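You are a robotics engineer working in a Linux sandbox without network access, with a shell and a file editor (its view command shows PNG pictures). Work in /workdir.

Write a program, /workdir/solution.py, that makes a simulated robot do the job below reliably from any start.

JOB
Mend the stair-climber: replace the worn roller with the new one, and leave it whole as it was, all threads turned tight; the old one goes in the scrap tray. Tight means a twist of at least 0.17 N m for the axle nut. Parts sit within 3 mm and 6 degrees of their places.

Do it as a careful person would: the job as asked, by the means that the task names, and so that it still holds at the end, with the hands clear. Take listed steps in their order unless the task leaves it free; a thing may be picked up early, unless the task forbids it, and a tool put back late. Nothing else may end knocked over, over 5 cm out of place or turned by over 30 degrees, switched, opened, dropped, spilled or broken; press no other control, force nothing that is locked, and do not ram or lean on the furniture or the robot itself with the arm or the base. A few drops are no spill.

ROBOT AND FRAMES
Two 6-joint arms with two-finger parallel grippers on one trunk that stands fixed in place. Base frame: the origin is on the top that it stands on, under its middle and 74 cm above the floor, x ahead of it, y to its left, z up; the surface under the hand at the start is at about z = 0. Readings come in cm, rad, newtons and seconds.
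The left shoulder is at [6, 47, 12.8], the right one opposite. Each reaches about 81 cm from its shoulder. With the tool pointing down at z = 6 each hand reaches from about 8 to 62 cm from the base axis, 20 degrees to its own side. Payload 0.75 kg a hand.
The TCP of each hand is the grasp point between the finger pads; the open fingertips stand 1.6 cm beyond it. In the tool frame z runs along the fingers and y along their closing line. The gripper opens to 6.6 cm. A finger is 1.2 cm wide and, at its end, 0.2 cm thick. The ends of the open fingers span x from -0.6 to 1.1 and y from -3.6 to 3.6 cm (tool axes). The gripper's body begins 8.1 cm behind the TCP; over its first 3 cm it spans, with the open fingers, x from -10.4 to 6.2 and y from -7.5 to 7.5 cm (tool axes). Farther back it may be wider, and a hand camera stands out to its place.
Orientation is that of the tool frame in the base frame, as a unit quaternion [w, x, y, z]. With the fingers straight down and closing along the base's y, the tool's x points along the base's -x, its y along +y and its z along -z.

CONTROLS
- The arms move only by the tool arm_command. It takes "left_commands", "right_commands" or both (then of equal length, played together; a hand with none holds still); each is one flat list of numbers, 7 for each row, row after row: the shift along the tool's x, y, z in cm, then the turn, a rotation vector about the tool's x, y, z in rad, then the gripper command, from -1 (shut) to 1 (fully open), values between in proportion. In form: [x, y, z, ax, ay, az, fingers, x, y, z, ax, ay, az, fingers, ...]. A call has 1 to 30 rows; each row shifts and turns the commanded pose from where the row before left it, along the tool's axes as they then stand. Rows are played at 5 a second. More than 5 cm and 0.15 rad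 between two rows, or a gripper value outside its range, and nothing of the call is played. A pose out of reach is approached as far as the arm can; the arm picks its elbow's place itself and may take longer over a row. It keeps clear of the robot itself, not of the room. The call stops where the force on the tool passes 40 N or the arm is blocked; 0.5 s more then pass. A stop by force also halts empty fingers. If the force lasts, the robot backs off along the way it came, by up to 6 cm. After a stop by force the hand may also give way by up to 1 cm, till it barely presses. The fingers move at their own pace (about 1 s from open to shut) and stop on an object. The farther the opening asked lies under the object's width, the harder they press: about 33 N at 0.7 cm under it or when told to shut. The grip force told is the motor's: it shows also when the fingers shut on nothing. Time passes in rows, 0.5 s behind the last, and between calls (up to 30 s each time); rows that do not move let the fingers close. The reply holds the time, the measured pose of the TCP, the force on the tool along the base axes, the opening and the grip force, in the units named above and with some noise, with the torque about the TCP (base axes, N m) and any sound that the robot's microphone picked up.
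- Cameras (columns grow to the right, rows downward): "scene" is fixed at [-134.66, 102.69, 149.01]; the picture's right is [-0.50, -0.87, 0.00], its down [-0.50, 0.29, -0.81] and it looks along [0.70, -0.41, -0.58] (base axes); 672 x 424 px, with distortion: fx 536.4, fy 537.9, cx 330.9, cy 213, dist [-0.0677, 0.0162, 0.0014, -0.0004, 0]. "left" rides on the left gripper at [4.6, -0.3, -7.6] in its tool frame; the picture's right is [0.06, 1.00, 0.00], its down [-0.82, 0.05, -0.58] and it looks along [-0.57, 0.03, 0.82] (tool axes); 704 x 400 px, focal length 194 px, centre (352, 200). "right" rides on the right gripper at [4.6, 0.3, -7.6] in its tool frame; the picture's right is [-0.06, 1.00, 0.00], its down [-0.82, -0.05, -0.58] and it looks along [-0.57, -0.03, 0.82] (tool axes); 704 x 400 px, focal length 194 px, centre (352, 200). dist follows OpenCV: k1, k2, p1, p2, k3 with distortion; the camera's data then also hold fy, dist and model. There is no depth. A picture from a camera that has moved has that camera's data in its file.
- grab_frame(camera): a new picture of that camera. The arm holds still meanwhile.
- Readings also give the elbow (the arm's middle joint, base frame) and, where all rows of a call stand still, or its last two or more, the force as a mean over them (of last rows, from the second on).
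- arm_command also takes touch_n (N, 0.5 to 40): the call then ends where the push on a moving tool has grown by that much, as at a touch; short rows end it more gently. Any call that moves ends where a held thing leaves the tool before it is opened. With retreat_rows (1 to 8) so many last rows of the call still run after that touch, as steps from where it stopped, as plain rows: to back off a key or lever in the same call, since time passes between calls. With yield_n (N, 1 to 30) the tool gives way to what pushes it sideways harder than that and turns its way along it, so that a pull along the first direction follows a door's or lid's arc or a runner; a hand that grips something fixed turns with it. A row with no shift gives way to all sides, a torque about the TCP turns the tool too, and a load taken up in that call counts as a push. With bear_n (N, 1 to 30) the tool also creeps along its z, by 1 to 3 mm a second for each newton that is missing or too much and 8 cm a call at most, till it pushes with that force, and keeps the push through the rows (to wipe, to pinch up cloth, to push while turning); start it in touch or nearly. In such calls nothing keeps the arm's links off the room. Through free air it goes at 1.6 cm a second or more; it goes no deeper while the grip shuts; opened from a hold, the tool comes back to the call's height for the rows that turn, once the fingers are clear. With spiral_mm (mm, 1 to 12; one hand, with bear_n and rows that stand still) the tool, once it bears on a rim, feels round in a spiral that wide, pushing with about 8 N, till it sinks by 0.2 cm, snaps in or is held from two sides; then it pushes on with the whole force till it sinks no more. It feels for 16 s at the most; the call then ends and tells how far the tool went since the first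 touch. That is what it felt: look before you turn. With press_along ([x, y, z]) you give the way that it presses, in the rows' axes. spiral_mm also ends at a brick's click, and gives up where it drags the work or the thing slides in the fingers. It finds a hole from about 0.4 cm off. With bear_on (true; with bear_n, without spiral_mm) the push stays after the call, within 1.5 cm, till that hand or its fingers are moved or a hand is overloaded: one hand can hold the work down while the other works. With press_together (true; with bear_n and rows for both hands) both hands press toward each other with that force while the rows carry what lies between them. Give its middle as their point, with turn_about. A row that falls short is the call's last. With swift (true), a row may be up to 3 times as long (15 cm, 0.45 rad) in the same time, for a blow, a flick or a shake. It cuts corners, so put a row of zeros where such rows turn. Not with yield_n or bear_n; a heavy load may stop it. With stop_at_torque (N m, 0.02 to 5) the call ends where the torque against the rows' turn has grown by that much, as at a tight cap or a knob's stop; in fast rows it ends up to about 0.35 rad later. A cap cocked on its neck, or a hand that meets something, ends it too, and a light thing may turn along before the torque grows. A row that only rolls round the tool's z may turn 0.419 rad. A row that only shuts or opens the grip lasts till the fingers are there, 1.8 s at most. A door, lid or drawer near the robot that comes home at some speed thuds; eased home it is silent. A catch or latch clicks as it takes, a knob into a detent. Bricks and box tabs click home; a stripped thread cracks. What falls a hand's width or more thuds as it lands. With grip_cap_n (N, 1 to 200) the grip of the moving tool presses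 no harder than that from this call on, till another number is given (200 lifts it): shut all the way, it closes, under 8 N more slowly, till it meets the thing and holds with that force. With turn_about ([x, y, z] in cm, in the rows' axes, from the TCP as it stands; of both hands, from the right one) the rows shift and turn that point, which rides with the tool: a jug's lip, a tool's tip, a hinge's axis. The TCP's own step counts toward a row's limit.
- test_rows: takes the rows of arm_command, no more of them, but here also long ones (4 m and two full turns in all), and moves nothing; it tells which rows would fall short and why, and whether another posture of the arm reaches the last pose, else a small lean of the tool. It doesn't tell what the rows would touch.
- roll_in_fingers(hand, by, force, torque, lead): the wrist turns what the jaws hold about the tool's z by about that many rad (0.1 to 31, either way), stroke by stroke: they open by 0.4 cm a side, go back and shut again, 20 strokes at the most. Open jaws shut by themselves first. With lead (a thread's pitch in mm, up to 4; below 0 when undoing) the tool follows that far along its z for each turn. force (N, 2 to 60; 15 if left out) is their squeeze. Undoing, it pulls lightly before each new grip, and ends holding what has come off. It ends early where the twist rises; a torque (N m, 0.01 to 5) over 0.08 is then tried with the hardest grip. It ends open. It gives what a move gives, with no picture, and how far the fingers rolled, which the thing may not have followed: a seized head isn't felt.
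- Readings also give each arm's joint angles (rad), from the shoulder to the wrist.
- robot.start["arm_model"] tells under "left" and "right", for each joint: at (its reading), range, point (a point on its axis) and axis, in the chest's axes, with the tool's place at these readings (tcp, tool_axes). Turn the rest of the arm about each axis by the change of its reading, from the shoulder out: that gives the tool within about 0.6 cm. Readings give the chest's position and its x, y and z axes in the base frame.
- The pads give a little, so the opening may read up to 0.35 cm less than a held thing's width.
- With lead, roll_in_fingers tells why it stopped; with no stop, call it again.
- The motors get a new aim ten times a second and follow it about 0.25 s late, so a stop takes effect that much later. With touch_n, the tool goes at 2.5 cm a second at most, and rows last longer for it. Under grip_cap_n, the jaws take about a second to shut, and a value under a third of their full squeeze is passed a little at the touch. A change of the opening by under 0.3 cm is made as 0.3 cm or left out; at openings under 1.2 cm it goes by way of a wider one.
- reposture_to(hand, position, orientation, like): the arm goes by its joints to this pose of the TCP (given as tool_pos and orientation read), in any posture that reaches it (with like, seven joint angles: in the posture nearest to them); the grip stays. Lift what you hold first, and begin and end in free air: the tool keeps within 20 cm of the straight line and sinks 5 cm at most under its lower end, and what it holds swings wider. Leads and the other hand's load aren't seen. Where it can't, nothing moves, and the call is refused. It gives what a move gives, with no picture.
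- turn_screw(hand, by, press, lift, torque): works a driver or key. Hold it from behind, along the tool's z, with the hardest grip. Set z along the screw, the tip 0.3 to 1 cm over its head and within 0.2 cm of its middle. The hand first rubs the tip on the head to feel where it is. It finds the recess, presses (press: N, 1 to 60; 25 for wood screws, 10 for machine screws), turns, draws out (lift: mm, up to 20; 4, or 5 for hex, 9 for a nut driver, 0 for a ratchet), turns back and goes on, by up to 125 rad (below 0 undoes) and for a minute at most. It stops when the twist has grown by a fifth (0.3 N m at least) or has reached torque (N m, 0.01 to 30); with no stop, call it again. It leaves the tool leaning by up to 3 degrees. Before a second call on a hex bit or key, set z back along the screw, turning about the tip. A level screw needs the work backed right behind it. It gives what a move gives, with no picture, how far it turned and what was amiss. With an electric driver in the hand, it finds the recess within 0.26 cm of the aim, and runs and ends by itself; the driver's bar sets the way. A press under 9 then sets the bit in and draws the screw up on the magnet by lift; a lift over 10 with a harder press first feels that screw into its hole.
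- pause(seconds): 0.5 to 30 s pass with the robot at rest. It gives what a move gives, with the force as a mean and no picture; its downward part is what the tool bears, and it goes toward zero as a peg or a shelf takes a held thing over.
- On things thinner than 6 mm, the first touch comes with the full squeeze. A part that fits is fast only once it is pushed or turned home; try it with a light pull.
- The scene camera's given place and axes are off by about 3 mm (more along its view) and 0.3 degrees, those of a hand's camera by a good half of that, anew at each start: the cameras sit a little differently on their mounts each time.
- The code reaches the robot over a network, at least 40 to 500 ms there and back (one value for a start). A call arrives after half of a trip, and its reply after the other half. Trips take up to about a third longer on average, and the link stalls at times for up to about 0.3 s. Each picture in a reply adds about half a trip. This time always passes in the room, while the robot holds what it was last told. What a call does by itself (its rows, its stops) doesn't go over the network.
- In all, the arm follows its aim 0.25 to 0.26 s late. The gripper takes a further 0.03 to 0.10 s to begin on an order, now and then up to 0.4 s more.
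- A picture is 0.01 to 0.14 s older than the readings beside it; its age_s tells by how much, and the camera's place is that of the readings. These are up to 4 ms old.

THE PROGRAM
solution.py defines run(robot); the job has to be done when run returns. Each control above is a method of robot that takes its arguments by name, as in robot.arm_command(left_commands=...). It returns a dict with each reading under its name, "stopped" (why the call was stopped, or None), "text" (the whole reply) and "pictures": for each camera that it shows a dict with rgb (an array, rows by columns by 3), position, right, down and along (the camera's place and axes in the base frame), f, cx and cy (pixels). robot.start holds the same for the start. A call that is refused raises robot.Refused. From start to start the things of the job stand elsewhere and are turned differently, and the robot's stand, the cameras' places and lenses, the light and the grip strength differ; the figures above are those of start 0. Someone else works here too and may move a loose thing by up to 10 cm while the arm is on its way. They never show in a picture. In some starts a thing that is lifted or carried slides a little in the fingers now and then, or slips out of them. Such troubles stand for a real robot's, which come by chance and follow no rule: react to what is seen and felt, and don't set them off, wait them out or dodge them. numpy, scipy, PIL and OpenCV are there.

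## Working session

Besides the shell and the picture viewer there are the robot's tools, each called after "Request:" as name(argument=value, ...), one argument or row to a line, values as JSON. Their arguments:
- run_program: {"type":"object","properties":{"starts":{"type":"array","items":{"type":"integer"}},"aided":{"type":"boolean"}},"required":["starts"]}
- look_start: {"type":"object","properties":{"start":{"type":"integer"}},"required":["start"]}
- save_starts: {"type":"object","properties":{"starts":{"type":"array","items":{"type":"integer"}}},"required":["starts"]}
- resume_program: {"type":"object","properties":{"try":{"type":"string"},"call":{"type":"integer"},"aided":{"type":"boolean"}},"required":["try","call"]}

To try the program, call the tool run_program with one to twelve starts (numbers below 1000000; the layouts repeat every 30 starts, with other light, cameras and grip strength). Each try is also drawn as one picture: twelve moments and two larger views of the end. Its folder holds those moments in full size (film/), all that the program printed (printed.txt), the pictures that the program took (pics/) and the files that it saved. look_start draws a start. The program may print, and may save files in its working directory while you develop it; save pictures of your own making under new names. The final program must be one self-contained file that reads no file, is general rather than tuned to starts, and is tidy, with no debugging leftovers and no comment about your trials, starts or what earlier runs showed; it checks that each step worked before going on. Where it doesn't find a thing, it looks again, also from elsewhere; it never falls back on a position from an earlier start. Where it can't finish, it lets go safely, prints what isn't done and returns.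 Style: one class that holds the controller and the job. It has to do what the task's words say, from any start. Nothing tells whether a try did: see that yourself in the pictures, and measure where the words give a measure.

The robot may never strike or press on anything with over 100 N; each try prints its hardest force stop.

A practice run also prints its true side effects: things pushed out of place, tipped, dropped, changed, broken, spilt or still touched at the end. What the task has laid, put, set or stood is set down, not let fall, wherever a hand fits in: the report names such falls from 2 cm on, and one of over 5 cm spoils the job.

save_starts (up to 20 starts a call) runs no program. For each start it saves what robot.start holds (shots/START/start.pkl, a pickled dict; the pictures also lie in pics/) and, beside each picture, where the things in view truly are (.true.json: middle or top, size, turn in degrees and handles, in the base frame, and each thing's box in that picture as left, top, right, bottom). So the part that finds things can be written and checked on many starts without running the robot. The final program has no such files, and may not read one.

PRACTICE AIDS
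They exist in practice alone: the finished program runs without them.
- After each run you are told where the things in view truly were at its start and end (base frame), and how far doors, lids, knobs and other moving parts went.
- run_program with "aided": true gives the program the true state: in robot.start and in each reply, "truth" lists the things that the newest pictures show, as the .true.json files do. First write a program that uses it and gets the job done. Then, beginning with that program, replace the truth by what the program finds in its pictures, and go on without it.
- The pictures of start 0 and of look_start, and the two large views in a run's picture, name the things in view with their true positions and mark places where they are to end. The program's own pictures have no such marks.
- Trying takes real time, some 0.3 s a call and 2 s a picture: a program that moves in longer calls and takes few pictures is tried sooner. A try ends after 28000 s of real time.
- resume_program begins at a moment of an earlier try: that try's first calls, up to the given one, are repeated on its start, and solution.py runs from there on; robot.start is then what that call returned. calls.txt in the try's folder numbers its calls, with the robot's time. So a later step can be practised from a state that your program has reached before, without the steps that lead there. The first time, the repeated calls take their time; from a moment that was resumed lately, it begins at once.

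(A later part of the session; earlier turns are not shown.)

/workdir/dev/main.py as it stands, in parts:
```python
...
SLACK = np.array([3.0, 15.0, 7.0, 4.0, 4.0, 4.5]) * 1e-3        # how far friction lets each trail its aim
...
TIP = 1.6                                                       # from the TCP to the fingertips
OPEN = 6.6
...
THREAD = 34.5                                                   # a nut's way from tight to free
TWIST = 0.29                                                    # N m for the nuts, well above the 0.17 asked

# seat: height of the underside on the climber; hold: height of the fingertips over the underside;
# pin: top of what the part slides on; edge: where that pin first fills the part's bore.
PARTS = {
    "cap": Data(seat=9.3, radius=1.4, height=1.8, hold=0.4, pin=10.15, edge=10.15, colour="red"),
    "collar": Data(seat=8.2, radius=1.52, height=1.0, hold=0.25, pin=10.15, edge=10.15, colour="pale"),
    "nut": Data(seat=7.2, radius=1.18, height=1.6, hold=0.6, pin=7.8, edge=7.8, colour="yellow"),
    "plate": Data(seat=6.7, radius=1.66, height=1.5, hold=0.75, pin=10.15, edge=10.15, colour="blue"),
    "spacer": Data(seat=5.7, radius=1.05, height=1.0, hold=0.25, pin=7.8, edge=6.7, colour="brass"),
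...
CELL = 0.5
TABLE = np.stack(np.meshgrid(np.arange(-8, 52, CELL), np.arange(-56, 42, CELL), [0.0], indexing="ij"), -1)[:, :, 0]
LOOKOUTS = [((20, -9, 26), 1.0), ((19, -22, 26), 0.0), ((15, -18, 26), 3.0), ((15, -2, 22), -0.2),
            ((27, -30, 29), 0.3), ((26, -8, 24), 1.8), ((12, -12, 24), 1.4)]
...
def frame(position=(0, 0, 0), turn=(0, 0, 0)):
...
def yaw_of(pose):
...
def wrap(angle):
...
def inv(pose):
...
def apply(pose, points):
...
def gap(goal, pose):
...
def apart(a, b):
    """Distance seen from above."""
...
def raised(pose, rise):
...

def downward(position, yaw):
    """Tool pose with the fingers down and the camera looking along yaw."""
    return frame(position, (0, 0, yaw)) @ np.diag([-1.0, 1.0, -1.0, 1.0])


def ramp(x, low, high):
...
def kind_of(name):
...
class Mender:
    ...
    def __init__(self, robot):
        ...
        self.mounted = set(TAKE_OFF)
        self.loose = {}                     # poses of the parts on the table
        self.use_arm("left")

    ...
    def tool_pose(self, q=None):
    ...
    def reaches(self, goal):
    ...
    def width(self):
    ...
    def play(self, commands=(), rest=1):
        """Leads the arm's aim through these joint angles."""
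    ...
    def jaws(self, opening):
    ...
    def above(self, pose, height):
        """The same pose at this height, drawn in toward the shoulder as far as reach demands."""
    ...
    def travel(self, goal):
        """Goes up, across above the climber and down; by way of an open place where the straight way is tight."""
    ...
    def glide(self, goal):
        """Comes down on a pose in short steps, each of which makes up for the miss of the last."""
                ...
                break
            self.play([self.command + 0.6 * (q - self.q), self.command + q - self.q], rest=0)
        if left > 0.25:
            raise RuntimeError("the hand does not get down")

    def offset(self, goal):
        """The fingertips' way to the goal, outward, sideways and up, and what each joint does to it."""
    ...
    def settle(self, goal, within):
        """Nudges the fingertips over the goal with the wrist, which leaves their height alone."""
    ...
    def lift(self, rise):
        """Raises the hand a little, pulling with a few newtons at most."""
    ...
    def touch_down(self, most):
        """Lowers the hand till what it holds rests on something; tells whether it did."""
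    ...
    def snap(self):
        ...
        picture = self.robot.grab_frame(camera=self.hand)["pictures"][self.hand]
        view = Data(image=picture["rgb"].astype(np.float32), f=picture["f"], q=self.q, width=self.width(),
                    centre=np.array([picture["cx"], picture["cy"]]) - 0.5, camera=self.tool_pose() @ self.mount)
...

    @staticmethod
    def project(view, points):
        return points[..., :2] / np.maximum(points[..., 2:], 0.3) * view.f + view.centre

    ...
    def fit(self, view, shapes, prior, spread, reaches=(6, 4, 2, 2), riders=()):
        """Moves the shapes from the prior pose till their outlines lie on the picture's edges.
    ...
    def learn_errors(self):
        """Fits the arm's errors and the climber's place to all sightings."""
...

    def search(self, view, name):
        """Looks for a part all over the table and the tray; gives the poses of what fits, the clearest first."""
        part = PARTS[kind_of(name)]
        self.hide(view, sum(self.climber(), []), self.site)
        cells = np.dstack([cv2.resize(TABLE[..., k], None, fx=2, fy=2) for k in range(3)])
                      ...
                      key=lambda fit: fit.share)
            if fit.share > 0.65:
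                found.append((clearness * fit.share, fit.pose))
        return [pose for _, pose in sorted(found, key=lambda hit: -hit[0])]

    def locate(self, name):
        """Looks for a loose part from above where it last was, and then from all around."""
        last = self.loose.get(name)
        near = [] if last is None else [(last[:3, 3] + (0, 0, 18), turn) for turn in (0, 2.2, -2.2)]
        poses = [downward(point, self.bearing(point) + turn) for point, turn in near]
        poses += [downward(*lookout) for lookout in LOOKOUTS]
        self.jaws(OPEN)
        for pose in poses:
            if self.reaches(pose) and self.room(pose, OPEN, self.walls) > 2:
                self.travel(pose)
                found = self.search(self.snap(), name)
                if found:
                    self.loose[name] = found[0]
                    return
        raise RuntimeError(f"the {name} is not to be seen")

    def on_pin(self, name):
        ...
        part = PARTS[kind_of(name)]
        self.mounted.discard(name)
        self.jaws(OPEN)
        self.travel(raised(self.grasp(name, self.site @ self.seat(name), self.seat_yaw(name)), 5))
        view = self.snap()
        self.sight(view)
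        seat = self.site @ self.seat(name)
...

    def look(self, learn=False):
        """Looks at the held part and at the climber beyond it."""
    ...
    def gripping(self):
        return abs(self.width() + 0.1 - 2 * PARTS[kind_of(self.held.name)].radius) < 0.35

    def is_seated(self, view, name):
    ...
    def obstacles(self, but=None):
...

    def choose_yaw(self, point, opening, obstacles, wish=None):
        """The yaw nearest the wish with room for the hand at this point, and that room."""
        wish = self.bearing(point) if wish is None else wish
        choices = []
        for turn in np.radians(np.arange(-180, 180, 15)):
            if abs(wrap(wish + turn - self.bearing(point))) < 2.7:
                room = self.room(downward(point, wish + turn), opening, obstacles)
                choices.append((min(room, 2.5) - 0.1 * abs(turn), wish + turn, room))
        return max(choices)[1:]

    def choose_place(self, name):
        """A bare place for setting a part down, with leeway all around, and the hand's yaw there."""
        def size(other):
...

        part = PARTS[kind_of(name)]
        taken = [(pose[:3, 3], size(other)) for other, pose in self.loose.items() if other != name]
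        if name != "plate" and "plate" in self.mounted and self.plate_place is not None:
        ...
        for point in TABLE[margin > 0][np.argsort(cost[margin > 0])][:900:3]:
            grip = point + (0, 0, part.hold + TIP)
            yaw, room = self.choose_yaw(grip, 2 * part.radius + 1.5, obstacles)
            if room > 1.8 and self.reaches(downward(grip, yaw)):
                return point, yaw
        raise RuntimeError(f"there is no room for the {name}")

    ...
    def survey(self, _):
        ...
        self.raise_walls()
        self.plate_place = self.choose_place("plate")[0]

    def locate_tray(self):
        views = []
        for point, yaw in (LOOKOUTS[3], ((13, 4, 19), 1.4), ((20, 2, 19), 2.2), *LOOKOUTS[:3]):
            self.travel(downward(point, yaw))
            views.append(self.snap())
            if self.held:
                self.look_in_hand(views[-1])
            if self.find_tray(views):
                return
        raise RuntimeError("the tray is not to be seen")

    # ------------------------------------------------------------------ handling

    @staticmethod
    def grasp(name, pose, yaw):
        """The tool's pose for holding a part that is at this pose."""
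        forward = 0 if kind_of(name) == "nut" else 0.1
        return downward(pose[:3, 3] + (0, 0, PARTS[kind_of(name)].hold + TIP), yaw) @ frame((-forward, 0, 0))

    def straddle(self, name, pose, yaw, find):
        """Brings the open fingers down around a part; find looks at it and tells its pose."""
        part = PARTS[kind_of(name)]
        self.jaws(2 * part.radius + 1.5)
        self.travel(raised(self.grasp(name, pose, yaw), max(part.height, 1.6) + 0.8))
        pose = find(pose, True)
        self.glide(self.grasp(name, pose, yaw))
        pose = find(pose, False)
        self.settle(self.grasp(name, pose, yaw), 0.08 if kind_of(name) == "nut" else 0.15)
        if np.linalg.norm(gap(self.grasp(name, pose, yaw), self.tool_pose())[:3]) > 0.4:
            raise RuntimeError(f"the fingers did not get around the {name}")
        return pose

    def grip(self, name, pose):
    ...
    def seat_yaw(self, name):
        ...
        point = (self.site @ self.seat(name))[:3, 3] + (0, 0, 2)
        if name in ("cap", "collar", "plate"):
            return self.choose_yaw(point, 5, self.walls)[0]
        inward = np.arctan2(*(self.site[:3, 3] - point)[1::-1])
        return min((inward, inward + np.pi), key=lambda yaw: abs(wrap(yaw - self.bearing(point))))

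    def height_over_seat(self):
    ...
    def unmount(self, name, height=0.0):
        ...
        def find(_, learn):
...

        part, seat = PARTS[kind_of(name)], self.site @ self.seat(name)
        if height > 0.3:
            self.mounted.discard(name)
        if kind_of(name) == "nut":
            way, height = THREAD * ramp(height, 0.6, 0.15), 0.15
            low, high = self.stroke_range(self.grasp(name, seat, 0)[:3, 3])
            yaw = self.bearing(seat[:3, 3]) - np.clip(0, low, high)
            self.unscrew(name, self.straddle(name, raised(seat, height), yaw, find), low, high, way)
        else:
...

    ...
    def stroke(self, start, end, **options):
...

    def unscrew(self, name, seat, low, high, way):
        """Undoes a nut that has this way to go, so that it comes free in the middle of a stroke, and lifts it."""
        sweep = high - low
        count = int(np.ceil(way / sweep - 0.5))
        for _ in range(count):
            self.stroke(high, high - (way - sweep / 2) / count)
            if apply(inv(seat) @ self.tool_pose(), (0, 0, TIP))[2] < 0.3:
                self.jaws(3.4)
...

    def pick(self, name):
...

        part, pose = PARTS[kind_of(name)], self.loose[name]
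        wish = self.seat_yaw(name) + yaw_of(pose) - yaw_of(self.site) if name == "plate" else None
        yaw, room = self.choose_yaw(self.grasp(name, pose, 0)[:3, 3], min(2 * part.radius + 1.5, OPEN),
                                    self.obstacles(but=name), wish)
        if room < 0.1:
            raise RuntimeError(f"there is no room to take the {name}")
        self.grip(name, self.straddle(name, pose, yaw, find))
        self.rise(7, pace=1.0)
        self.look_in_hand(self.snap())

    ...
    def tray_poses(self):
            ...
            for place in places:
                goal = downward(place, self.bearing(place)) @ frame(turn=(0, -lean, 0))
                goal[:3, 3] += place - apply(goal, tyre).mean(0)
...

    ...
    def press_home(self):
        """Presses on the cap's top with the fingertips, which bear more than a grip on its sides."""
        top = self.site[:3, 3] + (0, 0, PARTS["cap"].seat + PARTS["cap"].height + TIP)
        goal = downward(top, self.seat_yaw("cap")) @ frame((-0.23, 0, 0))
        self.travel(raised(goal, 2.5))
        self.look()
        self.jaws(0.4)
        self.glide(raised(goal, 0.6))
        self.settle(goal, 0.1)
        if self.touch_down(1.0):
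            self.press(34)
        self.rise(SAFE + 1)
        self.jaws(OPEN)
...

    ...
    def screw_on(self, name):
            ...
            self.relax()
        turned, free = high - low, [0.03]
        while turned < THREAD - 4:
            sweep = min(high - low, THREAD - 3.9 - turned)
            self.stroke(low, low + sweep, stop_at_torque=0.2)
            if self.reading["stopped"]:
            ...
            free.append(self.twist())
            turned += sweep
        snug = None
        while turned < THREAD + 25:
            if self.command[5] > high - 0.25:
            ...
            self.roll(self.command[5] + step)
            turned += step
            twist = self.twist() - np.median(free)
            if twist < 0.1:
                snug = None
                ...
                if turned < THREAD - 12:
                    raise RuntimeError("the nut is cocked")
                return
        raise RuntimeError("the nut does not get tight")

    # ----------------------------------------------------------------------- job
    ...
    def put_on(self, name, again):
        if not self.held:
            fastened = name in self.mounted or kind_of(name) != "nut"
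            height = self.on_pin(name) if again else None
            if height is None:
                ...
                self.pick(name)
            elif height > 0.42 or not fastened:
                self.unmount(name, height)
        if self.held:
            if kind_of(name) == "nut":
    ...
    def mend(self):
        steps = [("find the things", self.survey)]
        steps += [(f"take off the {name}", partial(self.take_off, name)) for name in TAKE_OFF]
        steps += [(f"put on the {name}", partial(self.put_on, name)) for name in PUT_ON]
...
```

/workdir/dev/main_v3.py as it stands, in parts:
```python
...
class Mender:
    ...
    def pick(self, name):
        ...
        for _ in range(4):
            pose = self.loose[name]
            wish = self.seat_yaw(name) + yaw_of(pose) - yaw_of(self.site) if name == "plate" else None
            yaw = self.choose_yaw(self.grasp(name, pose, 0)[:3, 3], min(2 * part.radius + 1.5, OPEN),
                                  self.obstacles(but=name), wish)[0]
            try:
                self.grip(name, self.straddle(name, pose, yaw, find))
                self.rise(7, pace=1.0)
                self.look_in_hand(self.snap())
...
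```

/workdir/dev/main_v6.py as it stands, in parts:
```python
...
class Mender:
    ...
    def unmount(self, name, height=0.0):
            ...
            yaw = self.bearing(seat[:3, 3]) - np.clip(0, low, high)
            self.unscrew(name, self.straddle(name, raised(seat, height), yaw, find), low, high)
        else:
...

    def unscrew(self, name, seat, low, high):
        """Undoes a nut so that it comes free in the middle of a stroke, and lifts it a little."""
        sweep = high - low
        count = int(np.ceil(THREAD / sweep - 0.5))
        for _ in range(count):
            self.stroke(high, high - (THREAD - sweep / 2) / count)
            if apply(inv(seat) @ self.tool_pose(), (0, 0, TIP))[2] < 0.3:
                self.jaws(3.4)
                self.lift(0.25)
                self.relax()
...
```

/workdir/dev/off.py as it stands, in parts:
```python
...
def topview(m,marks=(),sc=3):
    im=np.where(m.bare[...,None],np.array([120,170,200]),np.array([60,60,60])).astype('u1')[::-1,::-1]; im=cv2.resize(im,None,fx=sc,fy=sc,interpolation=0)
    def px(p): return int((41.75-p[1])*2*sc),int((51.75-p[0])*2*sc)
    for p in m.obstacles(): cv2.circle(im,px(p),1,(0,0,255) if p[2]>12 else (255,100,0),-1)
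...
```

Request:
run_program(
  starts=[28,23,26,14],
  aided=true,
)

```text
start 28: the program ran to its end; ended at 72 s after 191 calls; force stops 0; side effects: none; picture: runs/024_start28/film.png
truly, at the start (base frame, cm): inner star plate middle [17.8, -10.0, 5.4], turned -90.0 degrees; trolley roller middle [21.7, -10.0, 4.7], turned -90.0 degrees; brass spacer middle [21.7, -10.0, 6.2], turned -90.0 degrees; trolley roller middle [13.9, -5.5, 4.7], turned -90.0 degrees; roller middle [30.5, -10.8, 1.0], turned 32.0 degrees; outer star plate middle [17.8, -10.0, 7.5], turned -90.0 degrees; axle nut middle [21.7, -10.0, 8.0], turned -90.0 degrees; axle nut middle [13.9, -5.5, 8.0], turned -90.0 degrees; axle nut middle [13.9, -14.5, 8.0], turned -90.0 degrees; hub cap middle [16.5, -10.0, 10.2], turned -90.0 degrees; worn roller middle [13.9, -14.5, 4.7], turned -90.0 degrees; scrap top [24.6, 13.8, 0.4], turned -76.0 degrees
truly, at the end (base frame, cm): inner star plate middle [17.8, -10.0, 5.4], turned -90.0 degrees; trolley roller middle [21.7, -10.0, 4.7], turned -90.0 degrees; trolley roller middle [13.9, -5.5, 4.7], turned -90.0 degrees; roller middle [30.5, -10.8, 1.0], turned 32.0 degrees; outer star plate middle [17.8, -10.0, 7.5], turned -90.0 degrees; hub collar middle [16.5, -10.0, 8.7], turned -90.0 degrees; axle nut middle [21.7, -10.0, 8.0], turned -90.0 degrees; axle nut middle [13.9, -5.5, 8.0], turned -90.0 degrees; axle nut middle [13.9, -14.5, 8.0], turned -90.0 degrees; hub cap middle [16.5, -10.0, 10.2], turned -90.0 degrees; worn roller middle [13.9, -14.5, 4.7], turned -90.0 degrees; scrap top [24.6, 13.8, 0.4], turned -76.0 degrees; scrap tray middle [24.6, 13.8, 1.5], turned -76.0 degrees; climber leaflet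 middle [48.2, 0.2, 13.3], turned -93.0 degrees
mount z 0.43 [(True, np.float64(0.33), np.float64(0.33), 8.0), (True, np.float64(0.37), np.float64(0.37), 7.5)]

start 23: the program ran to its end; ended at 86 s after 54 calls; force stops 0; side effects: none; picture: runs/024_start23/film.png
truly, at the start (base frame, cm): inner star plate middle [22.8, -5.0, 5.4], turned -90.0 degrees; trolley roller middle [26.7, -5.0, 4.7], turned -90.0 degrees; trolley roller middle [18.9, -0.5, 4.7], turned -90.0 degrees; roller middle [6.4, -17.5, 1.0], turned 153.0 degrees; outer star plate middle [22.8, -5.0, 7.5], turned -90.0 degrees; hub collar middle [21.5, -5.0, 8.7], turned -90.0 degrees; axle nut middle [26.7, -5.0, 8.0], turned -90.0 degrees; axle nut middle [18.9, -0.5, 8.0], turned -90.0 degrees; axle nut middle [18.9, -9.5, 8.0], turned -90.0 degrees; hub cap middle [21.5, -5.0, 10.2], turned -90.0 degrees; worn roller middle [18.9, -9.5, 4.7], turned -90.0 degrees; scrap top [9.6, 18.3, 0.4], turned -57.0 degrees; climber leaflet middle [47.2, -16.1, 13.3], turned -78.0 degrees; scrap tray middle [9.6, 18.3, 1.5], turned -57.0 degrees
truly, at the end (base frame, cm): inner star plate middle [22.8, -5.0, 5.4], turned -90.0 degrees; trolley roller middle [26.7, -5.0, 4.7], turned -90.0 degrees; trolley roller middle [18.9, -0.5, 4.7], turned -90.0 degrees; roller middle [6.4, -17.5, 1.0], turned 153.0 degrees; brass spacer middle [18.9, -9.5, 6.2], turned -90.0 degrees; outer star plate middle [22.8, -5.0, 7.5], turned -90.0 degrees; hub collar middle [21.5, -5.0, 8.7], turned -90.0 degrees; axle nut middle [26.7, -5.0, 8.0], turned -90.0 degrees; axle nut middle [18.9, -0.5, 8.0], turned -90.0 degrees; axle nut middle [18.9, -9.5, 8.0], turned -90.0 degrees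; hub cap middle [21.5, -5.0, 10.2], turned -90.0 degrees; worn roller middle [18.9, -9.5, 4.7], turned -90.0 degrees; scrap top [9.6, 18.3, 0.4], turned -57.0 degrees; climber leaflet middle [47.2, -16.1, 13.3], turned -78.0 degrees; scrap tray middle [9.6, 18.3, 1.5], turned -57.0 degrees
mount z 0.32 [(True, np.float64(-0.09), np.float64(-0.04), 7.2), (True, np.float64(-0.1), np.float64(-0.07), 5.9)]

start 26: the program ran to its end; ended at 78 s after 58 calls; force stops 0; side effects: none; picture: runs/024_start26/film.png
truly, at the start (base frame, cm): inner star plate middle [17.8, -10.0, 5.4], turned -90.0 degrees; trolley roller middle [21.7, -10.0, 4.7], turned -90.0 degrees; brass spacer middle [21.7, -10.0, 6.2], turned -90.0 degrees; trolley roller middle [13.9, -5.5, 4.7], turned -90.0 degrees; brass spacer middle [13.9, -5.5, 6.2], turned -90.0 degrees; roller middle [14.8, -24.4, 1.0], turned -82.0 degrees; brass spacer middle [13.9, -14.5, 6.2], turned -90.0 degrees; outer star plate middle [17.8, -10.0, 7.5], turned -90.0 degrees; hub collar middle [16.5, -10.0, 8.7], turned -90.0 degrees; axle nut middle [21.7, -10.0, 8.0], turned -90.0 degrees; axle nut middle [13.9, -5.5, 8.0], turned -90.0 degrees; axle nut middle [13.9, -14.5, 8.0], turned -90.0 degrees; hub cap middle [16.5, -10.0, 10.2], turned -90.0 degrees; worn roller middle [13.9, -14.5, 4.7], turned -90.0 degrees; scrap top [13.7, 16.6, 0.4], turned -69.0 degrees; climber leaflet middle [45.8, -4.2, 13.3], turned -83.0 degrees
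truly, at the end (base frame, cm): inner star plate middle [17.8, -10.0, 5.4], turned -90.0 degrees; trolley roller middle [21.7, -10.0, 4.7], turned -90.0 degrees; trolley roller middle [13.9, -5.5, 4.7], turned -90.0 degrees; brass spacer middle [13.9, -5.5, 6.2], turned -90.0 degrees; roller middle [14.8, -24.4, 1.0], turned -82.0 degrees; brass spacer middle [13.9, -14.5, 6.2], turned -90.0 degrees; outer star plate middle [17.8, -10.0, 7.5], turned -90.0 degrees; hub collar middle [16.5, -10.0, 8.7], turned -90.0 degrees; axle nut middle [21.7, -10.0, 8.0], turned -90.0 degrees; axle nut middle [13.9, -5.5, 8.0], turned -90.0 degrees; axle nut middle [13.9, -14.5, 8.0], turned -90.0 degrees; hub cap middle [16.5, -10.0, 10.2], turned -90.0 degrees; worn roller middle [13.9, -14.5, 4.7], turned -90.0 degrees; scrap top [13.7, 16.6, 0.4], turned -69.0 degrees; climber leaflet middle [45.8, -4.2, 13.3], turned -83.0 degrees; scrap tray middle [13.7, 16.6, 1.5], turned -69.0 degrees
mount z -0.34 [(True, np.float64(0.06), np.float64(0.07), 12.1), (True, np.float64(-0.01), np.float64(0.0), 8.2)]

start 14: the program ran to its end; ended at 71 s after 55 calls; force stops 0; side effects: none; picture: runs/024_start14/film.png
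truly, at the start (base frame, cm): inner star plate middle [17.8, -5.0, 5.4], turned -90.0 degrees; trolley roller middle [21.7, -5.0, 4.7], turned -90.0 degrees; brass spacer middle [21.7, -5.0, 6.2], turned -90.0 degrees; trolley roller middle [13.9, -0.5, 4.7], turned -90.0 degrees; roller middle [12.1, -23.2, 1.0], turned -15.0 degrees; outer star plate middle [17.8, -5.0, 7.5], turned -90.0 degrees; hub collar middle [16.5, -5.0, 8.7], turned -90.0 degrees; axle nut middle [21.7, -5.0, 8.0], turned -90.0 degrees; axle nut middle [13.9, -0.5, 8.0], turned -90.0 degrees; axle nut middle [13.9, -9.5, 8.0], turned -90.0 degrees; hub cap middle [16.5, -5.0, 10.2], turned -90.0 degrees; worn roller middle [13.9, -9.5, 4.7], turned -90.0 degrees; climber leaflet middle [46.6, -1.7, 13.3], turned -90.0 degrees; scrap tray middle [20.3, 23.2, 1.5], turned -94.0 degrees
truly, at the end (base frame, cm): inner star plate middle [17.8, -5.0, 5.4], turned -90.0 degrees; trolley roller middle [21.7, -5.0, 4.7], turned -90.0 degrees; trolley roller middle [13.9, -0.5, 4.7], turned -90.0 degrees; roller middle [12.1, -23.2, 1.0], turned -15.0 degrees; outer star plate middle [17.8, -5.0, 7.5], turned -90.0 degrees; hub collar middle [16.5, -5.0, 8.7], turned -90.0 degrees; axle nut middle [21.7, -5.0, 8.0], turned -90.0 degrees; axle nut middle [13.9, -0.5, 8.0], turned -90.0 degrees; axle nut middle [13.9, -9.5, 8.0], turned -90.0 degrees; hub cap middle [16.5, -5.0, 10.2], turned -90.0 degrees; worn roller middle [13.9, -9.5, 4.7], turned -90.0 degrees; scrap top [20.3, 23.2, 0.4], turned -94.0 degrees; scrap tray middle [20.3, 23.2, 1.5], turned -94.0 degrees; climber leaflet middle [46.6, -1.7, 13.3], turned -90.0 degrees
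mount z 0.05 [(True, np.float64(-0.1), np.float64(-0.08), 5.0), (True, np.float64(-0.13), np.float64(-0.11), 6.3)]
```

```bash
cd /workdir; grep -A8 dict_keys runs/024_start28/log.txt | cut -c1-700 | head -14; cd dev; python - <<'E'
from off import *
R=pickle.load(open('/workdir/runs/024_start28/tests.pkl','rb'))
import collections,re
print(collections.Counter(re.sub(r'[\d.]+','#',r[-1]) for r in R))
E
```

```text
[52] dict_keys(['stopped', 'text', 'right hand would fall short', 'truth', 'pictures']) right hand would fall short: row 1 (row 1: the arm would meet the robot's body; short by 1.3 cm and 0.017 rad; no clear posture reaches the last pose from here; it does with the tool turned by [0.0, 0.524, 0.0] rad about the base axes) {'stopped': None, 'right hand would fall short': "row 1 (row 1: the arm would meet the robot's body; short by 1.3 cm and 0.017 rad; no clear posture reaches the last pose from here; it does with the tool turned by [0.0, 0.524, 0.0] rad about the base axes)", 'truth': [{'name': 'inner star plate', 'centre': [17.8, -10.0, 5.4], 'size': [11.6, 10.4, 4.8], 'yaw': -90.0, 'tilt':
[52] dict_keys(['stopped', 'text', 'every row is in reach', 'truth', 'pictures']) every row is in reach {'stopped': None, 'every row is in reach': '', 'truth': [{'name': 'inner star plate', 'centre': [17.8, -10.0, 5.4], 'size': [11.6, 10.4, 4.8], 'yaw': -90.0, 'tilt': 0, 'foot_top_z': [3.0, 7.8]}, {'name': 'trolley roller', 'centre': [21.7, -10.0, 4.7], 'size': [5.6, 5.5, 2.0], 'yaw': -90.0, 'tilt': 0, 'foot_top_z': [3.7, 5.7]}, {'name': 'trolley roller', 'centre': [13.9, -5.5, 4.7], 'size': [5.6, 5.5, 2.0], 'yaw': -90.0, 'tilt': 0, 'foot_top_z': [3.7, 5.7]}, {'name': 'roller', 'centre': [30.5, -10.8, 1.0], 'size': [5.6, 5.5, 2.0], 'yaw': 32.0, 'tilt': 0, 'foot_top_z': [0.0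, 2.0]}, {'name': 
Counter({'every row is in reach': 93, "right hand would fall short: row # (row #: the arm would meet the robot's body; short by # cm and # rad; no clear posture reaches the last pose from here; it does with the tool turned by [-#, #, #] rad about the base axes)": 13, "right hand would fall short: row # (row #: the arm would meet the robot's body; short by # cm and # rad; no clear posture reaches the last pose from here; it does with the tool turned by [#, #, #] rad about the base axes)": 10, "right hand would fall short: row # (row #: the arm would meet the robot's body; short by # cm and # rad; no clear posture reaches the last pose from here; it does with the tool turned by [-#, #, -#] rad about the base axes)": 6, "right hand would fall short: row # (row #: the arm would meet the robot's body; short by # cm and # rad; no clear posture reaches the last pose from here; it does with the tool turned by [#, #, -#] rad about the base axes)": 4, "right hand would fall short: row # (row #: the arm would meet the robot's body; short by # cm and # rad; no clear posture reaches the last pose from here)": 4, "right hand would fall short: row # (row #: the arm would meet the robot's body; short by # cm and # rad; another posture of the arm reaches the last pose)": 4, "right hand would fall short: row # (row #: the arm would meet the robot's body; short by # cm and # rad; no clear posture reaches the last pose from here; it does with the tool turned by [#, -#, -#] rad about the base axes)": 2, "right hand would fall short: row # (row #: the arm would meet the robot's body; short by # cm and # rad; no clear posture reaches the last pose from here; it does with the tool turned by [#, -#, #] rad about the base axes)": 1})
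```

```bash
cd /workdir/dev; python - <<'E'
from off import *
R=pickle.load(open('/workdir/runs/024_start28/tests.pkl','rb'))
ok=np.array(['every' in r[-1] for r in R]); room=np.array([r[3] for r in R]); lean=np.array([r[2] for r in R]); P=np.array([r[0] for r in R])
for lo,hi in ((0.4,1),(1,1.5),(1.5,2),(2,2.5),(2.5,3),(3,3.5),(3.5,4),(4,5)):
    k=(room>=lo)&(room<hi); print(lo,hi,k.sum(),ok[k].sum())
for r in sorted(R,key=lambda r:-r[3]):
    if 'every' not in r[-1] and r[3]>1.8:
        ax=-r[4][:3,2]; out=r[0][:2]/np.linalg.norm(r[0][:2]); print(r[0][:2].round(1),'yaw',round(r[1],2),'lean',r[2],'away',(ax[:2]@out).round(2),'room',r[3].round(1),r[-1][85:125])
E
```

```text
0.4 1 46 10
1 1.5 24 19
1.5 2 26 23
2 2.5 15 15
2.5 3 6 6
3 3.5 6 6
3.5 4 5 5
4 5 9 9
```

```bash
cd /workdir/dev; diff -q main.py main_v7.py; python - <<'E'
s=open('main.py').read()
def rep(a,b,n=1):
    global s
    assert s.count(a)==n,(s.count(a),a)
    s=s.replace(a,b)
# constants
rep('''TWIST = 0.29                                                    # N m for the nuts, well above the 0.17 asked
''','''TWIST = 0.29                                                    # N m for the nuts, well above the 0.17 asked
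WOOD = np.array([1.16, 1.0, 0.7])                               # the table's hue under neutral light
''')
rep('radius=1.52, height=1.0, hold=0.25','radius=1.52, height=1.0, hold=0.35')
rep('np.arange(-8, 52, CELL)','np.arange(-14, 52, CELL)')
rep('''def downward(position, yaw):
    """Tool pose with the fingers down and the camera looking along yaw."""
    return frame(position, (0, 0, yaw)) @ np.diag([-1.0, 1.0, -1.0, 1.0])''','''def downward(position, yaw, lean=0.0):
    """Tool pose with the fingers down and the camera looking along yaw; they point that way by the lean."""
    return frame(position, (0, 0, yaw)) @ np.diag([-1.0, 1.0, -1.0, 1.0]) @ frame(turn=(0, -lean, 0))''')
rep('downward(place, self.bearing(place)) @ frame(turn=(0, -lean, 0))','downward(place, self.bearing(place), lean)')
rep('''        self.loose = {}                     # poses of the parts on the table
''','''        self.tight = {"nut0", "nut1", "nut2"}
        self.thread = dict.fromkeys(self.tight, THREAD)     # how far each nut is turned on
        self.loose = {}                     # poses of the parts on the table
        self.wood = 1e4 * WOOD              # sum of the table's pixels seen so far
''')
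# glide
rep('''                break
            self.play([self.command + 0.6 * (q - self.q), self.command + q - self.q], rest=0)
''','''                break
            step = q - self.q
            if step[1] > 0.002:
                step[1] += 0.8 * (1 - self.way[1]) * SLACK[1]
                self.way[1] = 1
            self.play([self.command + 0.6 * step, self.command + step], rest=0)
''')
# balance
rep('''        view = Data(image=picture["rgb"].astype(np.float32), f=picture["f"],''','''        view = Data(image=self.balance(picture["rgb"]), f=picture["f"],''')
rep('''    @staticmethod
    def project(view, points):''','''    def balance(self, rgb):
        """Takes the colour cast out of a picture by the hue of the table; white stays white."""
        pixels = rgb[::4, ::4].reshape(-1, 3).astype(float)
        r, g, b = pixels.T
        wood = (r > 120) & (r < 235) & (g > 0.7 * r) & (g < 0.95 * r) & (b > 0.58 * g) & (b < 0.8 * g)
        self.wood = self.wood + pixels[wood].sum(0)
        gains = np.minimum(WOOD * self.wood[1] / self.wood, 1.07)
        channels = [np.interp(rgb[..., k], (0, 232, 255), (0, 232 * gains[k], 255)) for k in range(3)]
        return np.dstack(channels).astype(np.float32)

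    @staticmethod
    def project(view, points):''')
# search / locate
rep('''    def search(self, view, name):
        """Looks for a part all over the table and the tray; gives the poses of what fits, the clearest first."""''','''    def search(self, view, name, least=0.65):
        """Looks for a part all over the table and the tray; gives the poses of what fits, the clearest first."""''')
rep('''            if fit.share > 0.65:
                found.append''','''            if fit.share > least:
                found.append''')
rep('''        """Looks for a loose part from above where it last was, and then from all around."""
        last = self.loose.get(name)
        near = [] if last is None else [(last[:3, 3] + (0, 0, 18), turn) for turn in (0, 2.2, -2.2)]
        poses = [downward(point, self.bearing(point) + turn) for point, turn in near]
        poses += [downward(*lookout) for lookout in LOOKOUTS]
        self.jaws(OPEN)
        for pose in poses:
            if self.reaches(pose) and self.room(pose, OPEN, self.walls) > 2:
                self.travel(pose)
                found = self.search(self.snap(), name)
                if found:
                    self.loose[name] = found[0]
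                    return
        raise RuntimeError(f"the {name} is not to be seen")''','''        """Looks for a loose part from above where it last was, then from all around, and closer at what is unclear."""
        def over(pose, turn=0.0):
            return self.above(downward(pose[:3, 3], self.bearing(pose[:3, 3]) + turn), 18)

        poses = [over(self.loose[name], turn) for turn in (0, 2.2, -2.2)] if name in self.loose else []
        poses += [downward(*lookout) for lookout in LOOKOUTS]
        doubts = []
        self.jaws(OPEN)
        while poses:
            pose = poses.pop(0)
            if not self.reaches(pose) or self.room(pose, OPEN, self.walls) < 2:
                continue
            self.travel(pose)
            view = self.snap()
            if found := self.search(view, name):
                self.loose[name] = found[0]
                return
            for doubt in self.search(view, name, 0.35)[:2]:
                if len(doubts) < 6 and all(apart(doubt[:3, 3], other[:3, 3]) > 3 for other in doubts):
                    doubts.append(doubt)
                    poses[:0] = [over(doubt), over(doubt, 1.5)]
        raise RuntimeError(f"the {name} is not to be seen")''')
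rep('''        return abs(self.width() + 0.1 - 2 * PARTS[kind_of(self.held.name)].radius) < 0.35
''','''        return -0.45 < self.width() - 2 * PARTS[kind_of(self.held.name)].radius < 0.1

    def lean(self):
        """How the hand leans when what it holds is level."""
        return -np.arcsin(self.held.pose[0, 2]) if self.held else 0.0
''')
# choose
rep('''    def choose_yaw(self, point, opening, obstacles, wish=None):
        """The yaw nearest the wish with room for the hand at this point, and that room."""
        wish = self.bearing(point) if wish is None else wish
        choices = []
        for turn in np.radians(np.arange(-180, 180, 15)):
            if abs(wrap(wish + turn - self.bearing(point))) < 2.7:
                room = self.room(downward(point, wish + turn), opening, obstacles)
                choices.append((min(room, 2.5) - 0.1 * abs(turn), wish + turn, room))
        return max(choices)[1:]
''','''    def choose_hold(self, name, point, obstacles, leans, wish=None):
        """The yaw near the wish and the first of these leans with room for the hand around a part, and that room."""
        bearing = self.bearing(point)
        wish = bearing if wish is None else wish
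        opening = min(2 * PARTS[kind_of(name)].radius + 1.5, OPEN)
        beyond = frame((np.cos(bearing), np.sin(bearing), 2))
        best = Data(room=-np.inf)
        for lean in leans:
            choices = []
            for turn in np.radians(np.arange(-180, 180, 15)):
                pose = self.grasp(name, frame(point), wish + turn, lean)
                room = min(self.room(pose, opening, obstacles), self.room(pose, opening, self.mast) - 1)
                if abs(wrap(wish + turn - bearing)) < 2.7 and room > best.room + 0.2:
                    choices.append(Data(yaw=wish + turn, lean=lean, room=room, pose=pose,
                                        cost=0.1 * abs(turn) - min(room, 2.5)))
            choices.sort(key=lambda choice: choice.cost)
            best = next((c for c in choices if self.reaches(beyond @ c.pose) and self.reaches(c.pose)), best)
            if best.room > 1.5:
                break
        return best
''')
rep('''            grip = point + (0, 0, part.hold + TIP)
            yaw, room = self.choose_yaw(grip, 2 * part.radius + 1.5, obstacles)
            if room > 1.8 and self.reaches(downward(grip, yaw)):
                return point, yaw
''','''            hold = self.choose_hold(name, point, obstacles, [self.lean()])
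            if hold.room > 1.8:
                return point, hold.yaw
''')
rep('''        part = PARTS[kind_of(name)]
        taken = [(pose[:3, 3], size(other))''','''        taken = [(pose[:3, 3], size(other))''')
rep('''        self.plate_place = self.choose_place("plate")[0]
''','''        self.plate_place = self.choose_place("plate")[0]

    def touch_cap(self):
        """Sets the nearly shut fingertips on the top of the cap."""
        top = self.site[:3, 3] + (0, 0, PARTS["cap"].seat + PARTS["cap"].height + TIP)
        goal = downward(top, self.seat_yaw("cap")) @ frame((-0.23, 0, 0))
        self.travel(raised(goal, 2.5))
        self.look()
        self.jaws(0.4)
        self.glide(raised(goal, 0.8))
        self.settle(goal, 0.1)
        if not self.touch_down(1.6):
            raise RuntimeError("the cap was not felt")

    def gauge_fingers(self, _):
        """Finds by touch how far the fingertips are from the camera, which a picture tells only roughly."""
        self.touch_cap()
        self.look()
        error = apply(self.tool_pose(), (0, 0, TIP))[2] - PARTS["cap"].seat - PARTS["cap"].height + 0.06
        if abs(error) > 0.7:
            raise RuntimeError("the cap was not felt where it is seen")
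        ray = (0.23, 0, TIP) - self.mount[:3, 3]
        shift = frame(-ray * error / ray[2])
        self.mount = shift @ self.mount
        self.sightings = [(q, seen @ inv(shift)) for q, seen in self.sightings]
        self.learn_errors()
        self.look()
''')
rep('''    def grasp(name, pose, yaw):
        """The tool's pose for holding a part that is at this pose."""
        forward = 0 if kind_of(name) == "nut" else 0.1
        return downward(pose[:3, 3] + (0, 0, PARTS[kind_of(name)].hold + TIP), yaw) @ frame((-forward, 0, 0))

    def straddle(self, name, pose, yaw, find):
        """Brings the open fingers down around a part; find looks at it and tells its pose."""
        part = PARTS[kind_of(name)]
        self.jaws(2 * part.radius + 1.5)
        self.travel(raised(self.grasp(name, pose, yaw), max(part.height, 1.6) + 0.8))
        pose = find(pose, True)
        self.glide(self.grasp(name, pose, yaw))
        pose = find(pose, False)
        self.settle(self.grasp(name, pose, yaw), 0.08 if kind_of(name) == "nut" else 0.15)
        if np.linalg.norm(gap(self.grasp(name, pose, yaw), self.tool_pose())[:3]) > 0.4:
            raise RuntimeError(f"the fingers did not get around the {name}")
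        return pose
''','''    def grasp(name, pose, yaw, lean=0.0):
        """The tool's pose for holding a part that is at this pose."""
        tips = pose[:3, 3] + (0, 0, PARTS[kind_of(name)].hold + 0.5 * abs(lean))
        return downward(tips, yaw, lean) @ frame((0 if kind_of(name) == "nut" else -0.1, 0, -TIP))

    def straddle(self, name, pose, yaw, find, lean=0.0):
        """Brings the open fingers down around a part; find looks at it and tells its pose."""
        part = PARTS[kind_of(name)]
        self.jaws(2 * part.radius + 1.5)
        self.travel(raised(self.grasp(name, pose, yaw, lean), max(part.height, 1.6) + 0.8))
        pose = find(pose, True)
        self.glide(self.grasp(name, pose, yaw, lean))
        pose = find(pose, False)
        goal = self.grasp(name, pose, yaw, lean)
        for _ in range(3):
            self.settle(goal, 0.08 if kind_of(name) == "nut" else 0.15)
            miss = self.offset(goal)[0]
            if miss[2] < 0.27:
                break
            self.lift(miss[2] - 0.1)
        if np.linalg.norm(self.offset(goal)[0]) > 0.45:
            raise RuntimeError(f"the fingers did not get around the {name}")
        return pose
''')
rep('''        if name in ("cap", "collar", "plate"):
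            return self.choose_yaw(point, 5, self.walls)[0]
''','''        if name in ("cap", "collar", "plate"):
            yaws = self.bearing(point) + np.radians(np.arange(-150, 151, 15))
            return min(yaws, key=lambda yaw: (0.1 * abs(yaw - self.bearing(point))
                                              - min(self.room(downward(point, yaw), 5, self.walls), 2.5)))
''')
rep('''        if height > 0.3:
            self.mounted.discard(name)
        if kind_of(name) == "nut":
            way, height = THREAD * ramp(height, 0.6, 0.15), 0.15
            low, high''','''        if name not in self.tight and (height > 0.3 or kind_of(name) == "nut"):
            self.mounted.discard(name)
        if kind_of(name) == "nut":
            height = 0.15
            low, high''')
rep('yaw, find), low, high, way)','yaw, find), low, high)')
rep('''    def unscrew(self, name, seat, low, high, way):
        """Undoes a nut that has this way to go, so that it comes free in the middle of a stroke, and lifts it."""
        sweep = high - low
        count = int(np.ceil(way / sweep - 0.5))
        for _ in range(count):
            self.stroke(high, high - (way - sweep / 2) / count)
''','''    def unscrew(self, name, seat, low, high):
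        """Undoes a nut so that it comes free in the middle of a stroke, and lifts it a little."""
        self.tight.discard(name)
        way = self.thread[name] - (high - low) / 2
        count = int(np.ceil(way / (high - low)))
        for _ in range(count):
            self.stroke(high, high - way / count)
            self.thread[name] -= way / count
''')
rep('''        self.mounted.discard(name)
        for _ in range(6):
            self.stroke(high, low)
''','''        self.mounted.discard(name)
        self.thread[name] = 0
        for _ in range(6):
            self.stroke(high, low)
''')
rep('''        part, pose = PARTS[kind_of(name)], self.loose[name]
        wish = self.seat_yaw(name) + yaw_of(pose) - yaw_of(self.site) if name == "plate" else None
        yaw, room = self.choose_yaw(self.grasp(name, pose, 0)[:3, 3], min(2 * part.radius + 1.5, OPEN),
                                    self.obstacles(but=name), wish)
        if room < 0.1:
            raise RuntimeError(f"there is no room to take the {name}")
        self.grip(name, self.straddle(name, pose, yaw, find))
''','''        pose = self.loose[name]
        wish = self.seat_yaw(name) + yaw_of(pose) - yaw_of(self.site) if name == "plate" else None
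        hold = self.choose_hold(name, pose[:3, 3], self.obstacles(but=name), (0, 0.25, -0.25, 0.45, -0.45), wish)
        if hold.room < 0.05:
            raise RuntimeError(f"there is no room to take the {name}")
        self.grip(name, self.straddle(name, pose, hold.yaw, find, hold.lean))
''')
rep('''        top = self.site[:3, 3] + (0, 0, PARTS["cap"].seat + PARTS["cap"].height + TIP)
        goal = downward(top, self.seat_yaw("cap")) @ frame((-0.23, 0, 0))
        self.travel(raised(goal, 2.5))
        self.look()
        self.jaws(0.4)
        self.glide(raised(goal, 0.6))
        self.settle(goal, 0.1)
        if self.touch_down(1.0):
            self.press(34)
''','''        self.touch_cap()
        self.press(34)
''')
rep('''        turned, free = high - low, [0.03]
        while turned < THREAD - 4:
            sweep = min(high - low, THREAD - 3.9 - turned)
''','''        thread, free = self.thread, [0.03]
        thread[name] = high - low
        while thread[name] < THREAD - 4:
            sweep = min(high - low, THREAD - 3.9 - thread[name])
''')
rep('''            turned += sweep
        snug = None
        while turned < THREAD + 25:''','''            thread[name] += sweep
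        turned, snug = thread[name], None
        while turned < THREAD + 25:''')
rep('''            turned += step
''','''            turned += step
            thread[name] = min(turned, THREAD)
''')
rep('''                    raise RuntimeError("the nut is cocked")
                return
''','''                    raise RuntimeError("the nut is cocked")
                self.tight.add(name)
                return
''')
rep('''            fastened = name in self.mounted or kind_of(name) != "nut"
''','')
rep('''            elif height > 0.42 or not fastened:
                self.unmount(name, height)
''','''            elif height > 0.42 or name in self.thread.keys() - self.tight:
                self.unmount(name, height)
        if abs(self.lean()) > 0.15:
            self.park()
            self.pick(name)
''')
rep('''        steps = [("find the things", self.survey)]
''','''        steps = [("find the things", self.survey), ("gauge the fingers", self.gauge_fingers)]
''')
open('main.py','w').write(s)
E
python -c "import main"; grep -n "choose_yaw" main.py wrap.py; sed -i 's/px(p): return int((41.75-p\[1\])\*2\*sc),int((51.75-p\[0\])\*2\*sc)/px(p): return int((41.75-p[1])*2*sc),int((51.75-p[0])*2*sc)/' off.py; cat t9.py | head -40
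```

```text
import sys,time; sys.path.insert(0,'/workdir/dev')
from off import *
L=pickle.load(open('/workdir/dev/layouts.pkl','rb')); ims=[]
class Rb: pass
for run in [f'016_start{s}' for s in (1,2,3,5,8,9,11)]+[f'017_start{s}' for s in (0,10,16,28)]:
    s=int(run.split('start')[1]); _,st=pickle.load(open(f'/workdir/runs/{run}/state_cal.pkl','rb')); R=st['arms']['right']
    rb=Rb(); rb.start=pickle.load(open(f'/workdir/shots/{s}/start.pkl','rb')); m=Mender(rb); m.use_arm('right'); m.errors=R.errors; m.mount=R.mount; m.site=st['site']; m.worn=2
    views=[load(run,n)[1] for n in range(4,19,2)]
    for v in views: v.camera=m.modelled(v.q,m.errors)[0]@m.mount
    t=time.time(); m.map_table(views); ok=m.find_tray(views); off=m.site[:2,3]-np.array(L[s]['inner star plate']['centre'][:2])+(1.3,0)
    if not ok: print(s,'no tray'); continue
    m.raise_walls(); found=[p for v in views[::-1] for p in m.search(v,'roller')]
    T=L[s].get('scrap tray')
    print(s,'tray',m.tray[:2,3]-off-T['centre'][:2] if T else m.tray[:2,3],round((np.degrees(yaw_of(m.tray))-T['yaw']+90)%180-90) if T else '','roller',[np.round(p[:3,3]-np.r_[off+L[s]['roller']['centre'][:2],0],1).tolist() for p in found],round(time.time()-t,1),end=' ')
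    if not found: print(); continue
    m.loose['roller']=found[0]; m.bare|=apart(TABLE,found[0][:3,3])<4.5; m.raise_walls(); t=time.time()
    m.plate_place=m.choose_place('plate')[0]; marks=[]
    for name in TAKE_OFF[:-1]:
        m.mounted.remove(name); p,y=m.choose_place(name); m.loose[name]=frame(p); marks.append((p,6.5 if name=='plate' else 1.4,y))
    print(round(time.time()-t,1),[np.round(m.stroke_range((m.site@m.seat(f'nut{k}'))[:3,3]+(0,0,2.3)),1).tolist() for k in range(3)],end=' ')
    m.mounted.remove('worn'); m.held=Data(name='worn',pose=frame((0.1,0,2.1))@np.diag([-1.,1,-1,1])); t=time.time()
    try: P=m.tray_poses(); marks.append(((P[2]@m.held.pose)[:3,3],2.8,None)); print('lean',round(np.degrees(np.arccos(-P[2][2,2]))),round(m.room(P[2],6.2,m.obstacles()),1),round(time.time()-t,1),end=' ')
    except RuntimeError as e: print(e,end=' ')
    y,r=m.choose_yaw(found[0][:3,3]+(0,0,2.1),6.6,m.obstacles(but='roller')); print('pick room',round(r,1)); marks.append((found[0][:3,3],2.8,y))
    F=L[s].get('climber leaflet')
    if F:
        P=frame((*(F['centre'][:2]+off),0),(0,0,np.radians(F['yaw']+90))); x,y=np.meshgrid(np.arange(0,9.7,0.25),np.arange(-21,21.1,1)); W=apply(P,np.c_[x.ravel()-9.65,y.ravel(),x.ravel()*2.75])
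        R=[]
        for k in range(3):
            p=(m.site@m.seat(f'nut{k}'))[:3,3]+(0,0,2.3); lo,hi=m.stroke_range(p); R.append(min(m.room(downward(p,m.bearing(p)-a),3.4,W) for a in np.arange(lo,hi+.01,0.15)))
        print('   TRUE room nuts',np.round(R,1),'parks',np.round([m.room(downward(np.array(p)+(0,0,2),y),5,W) for p,r,y in marks if y is not None],1))
    ims.append(topview(m,marks,2))
grid(ims,4)
```

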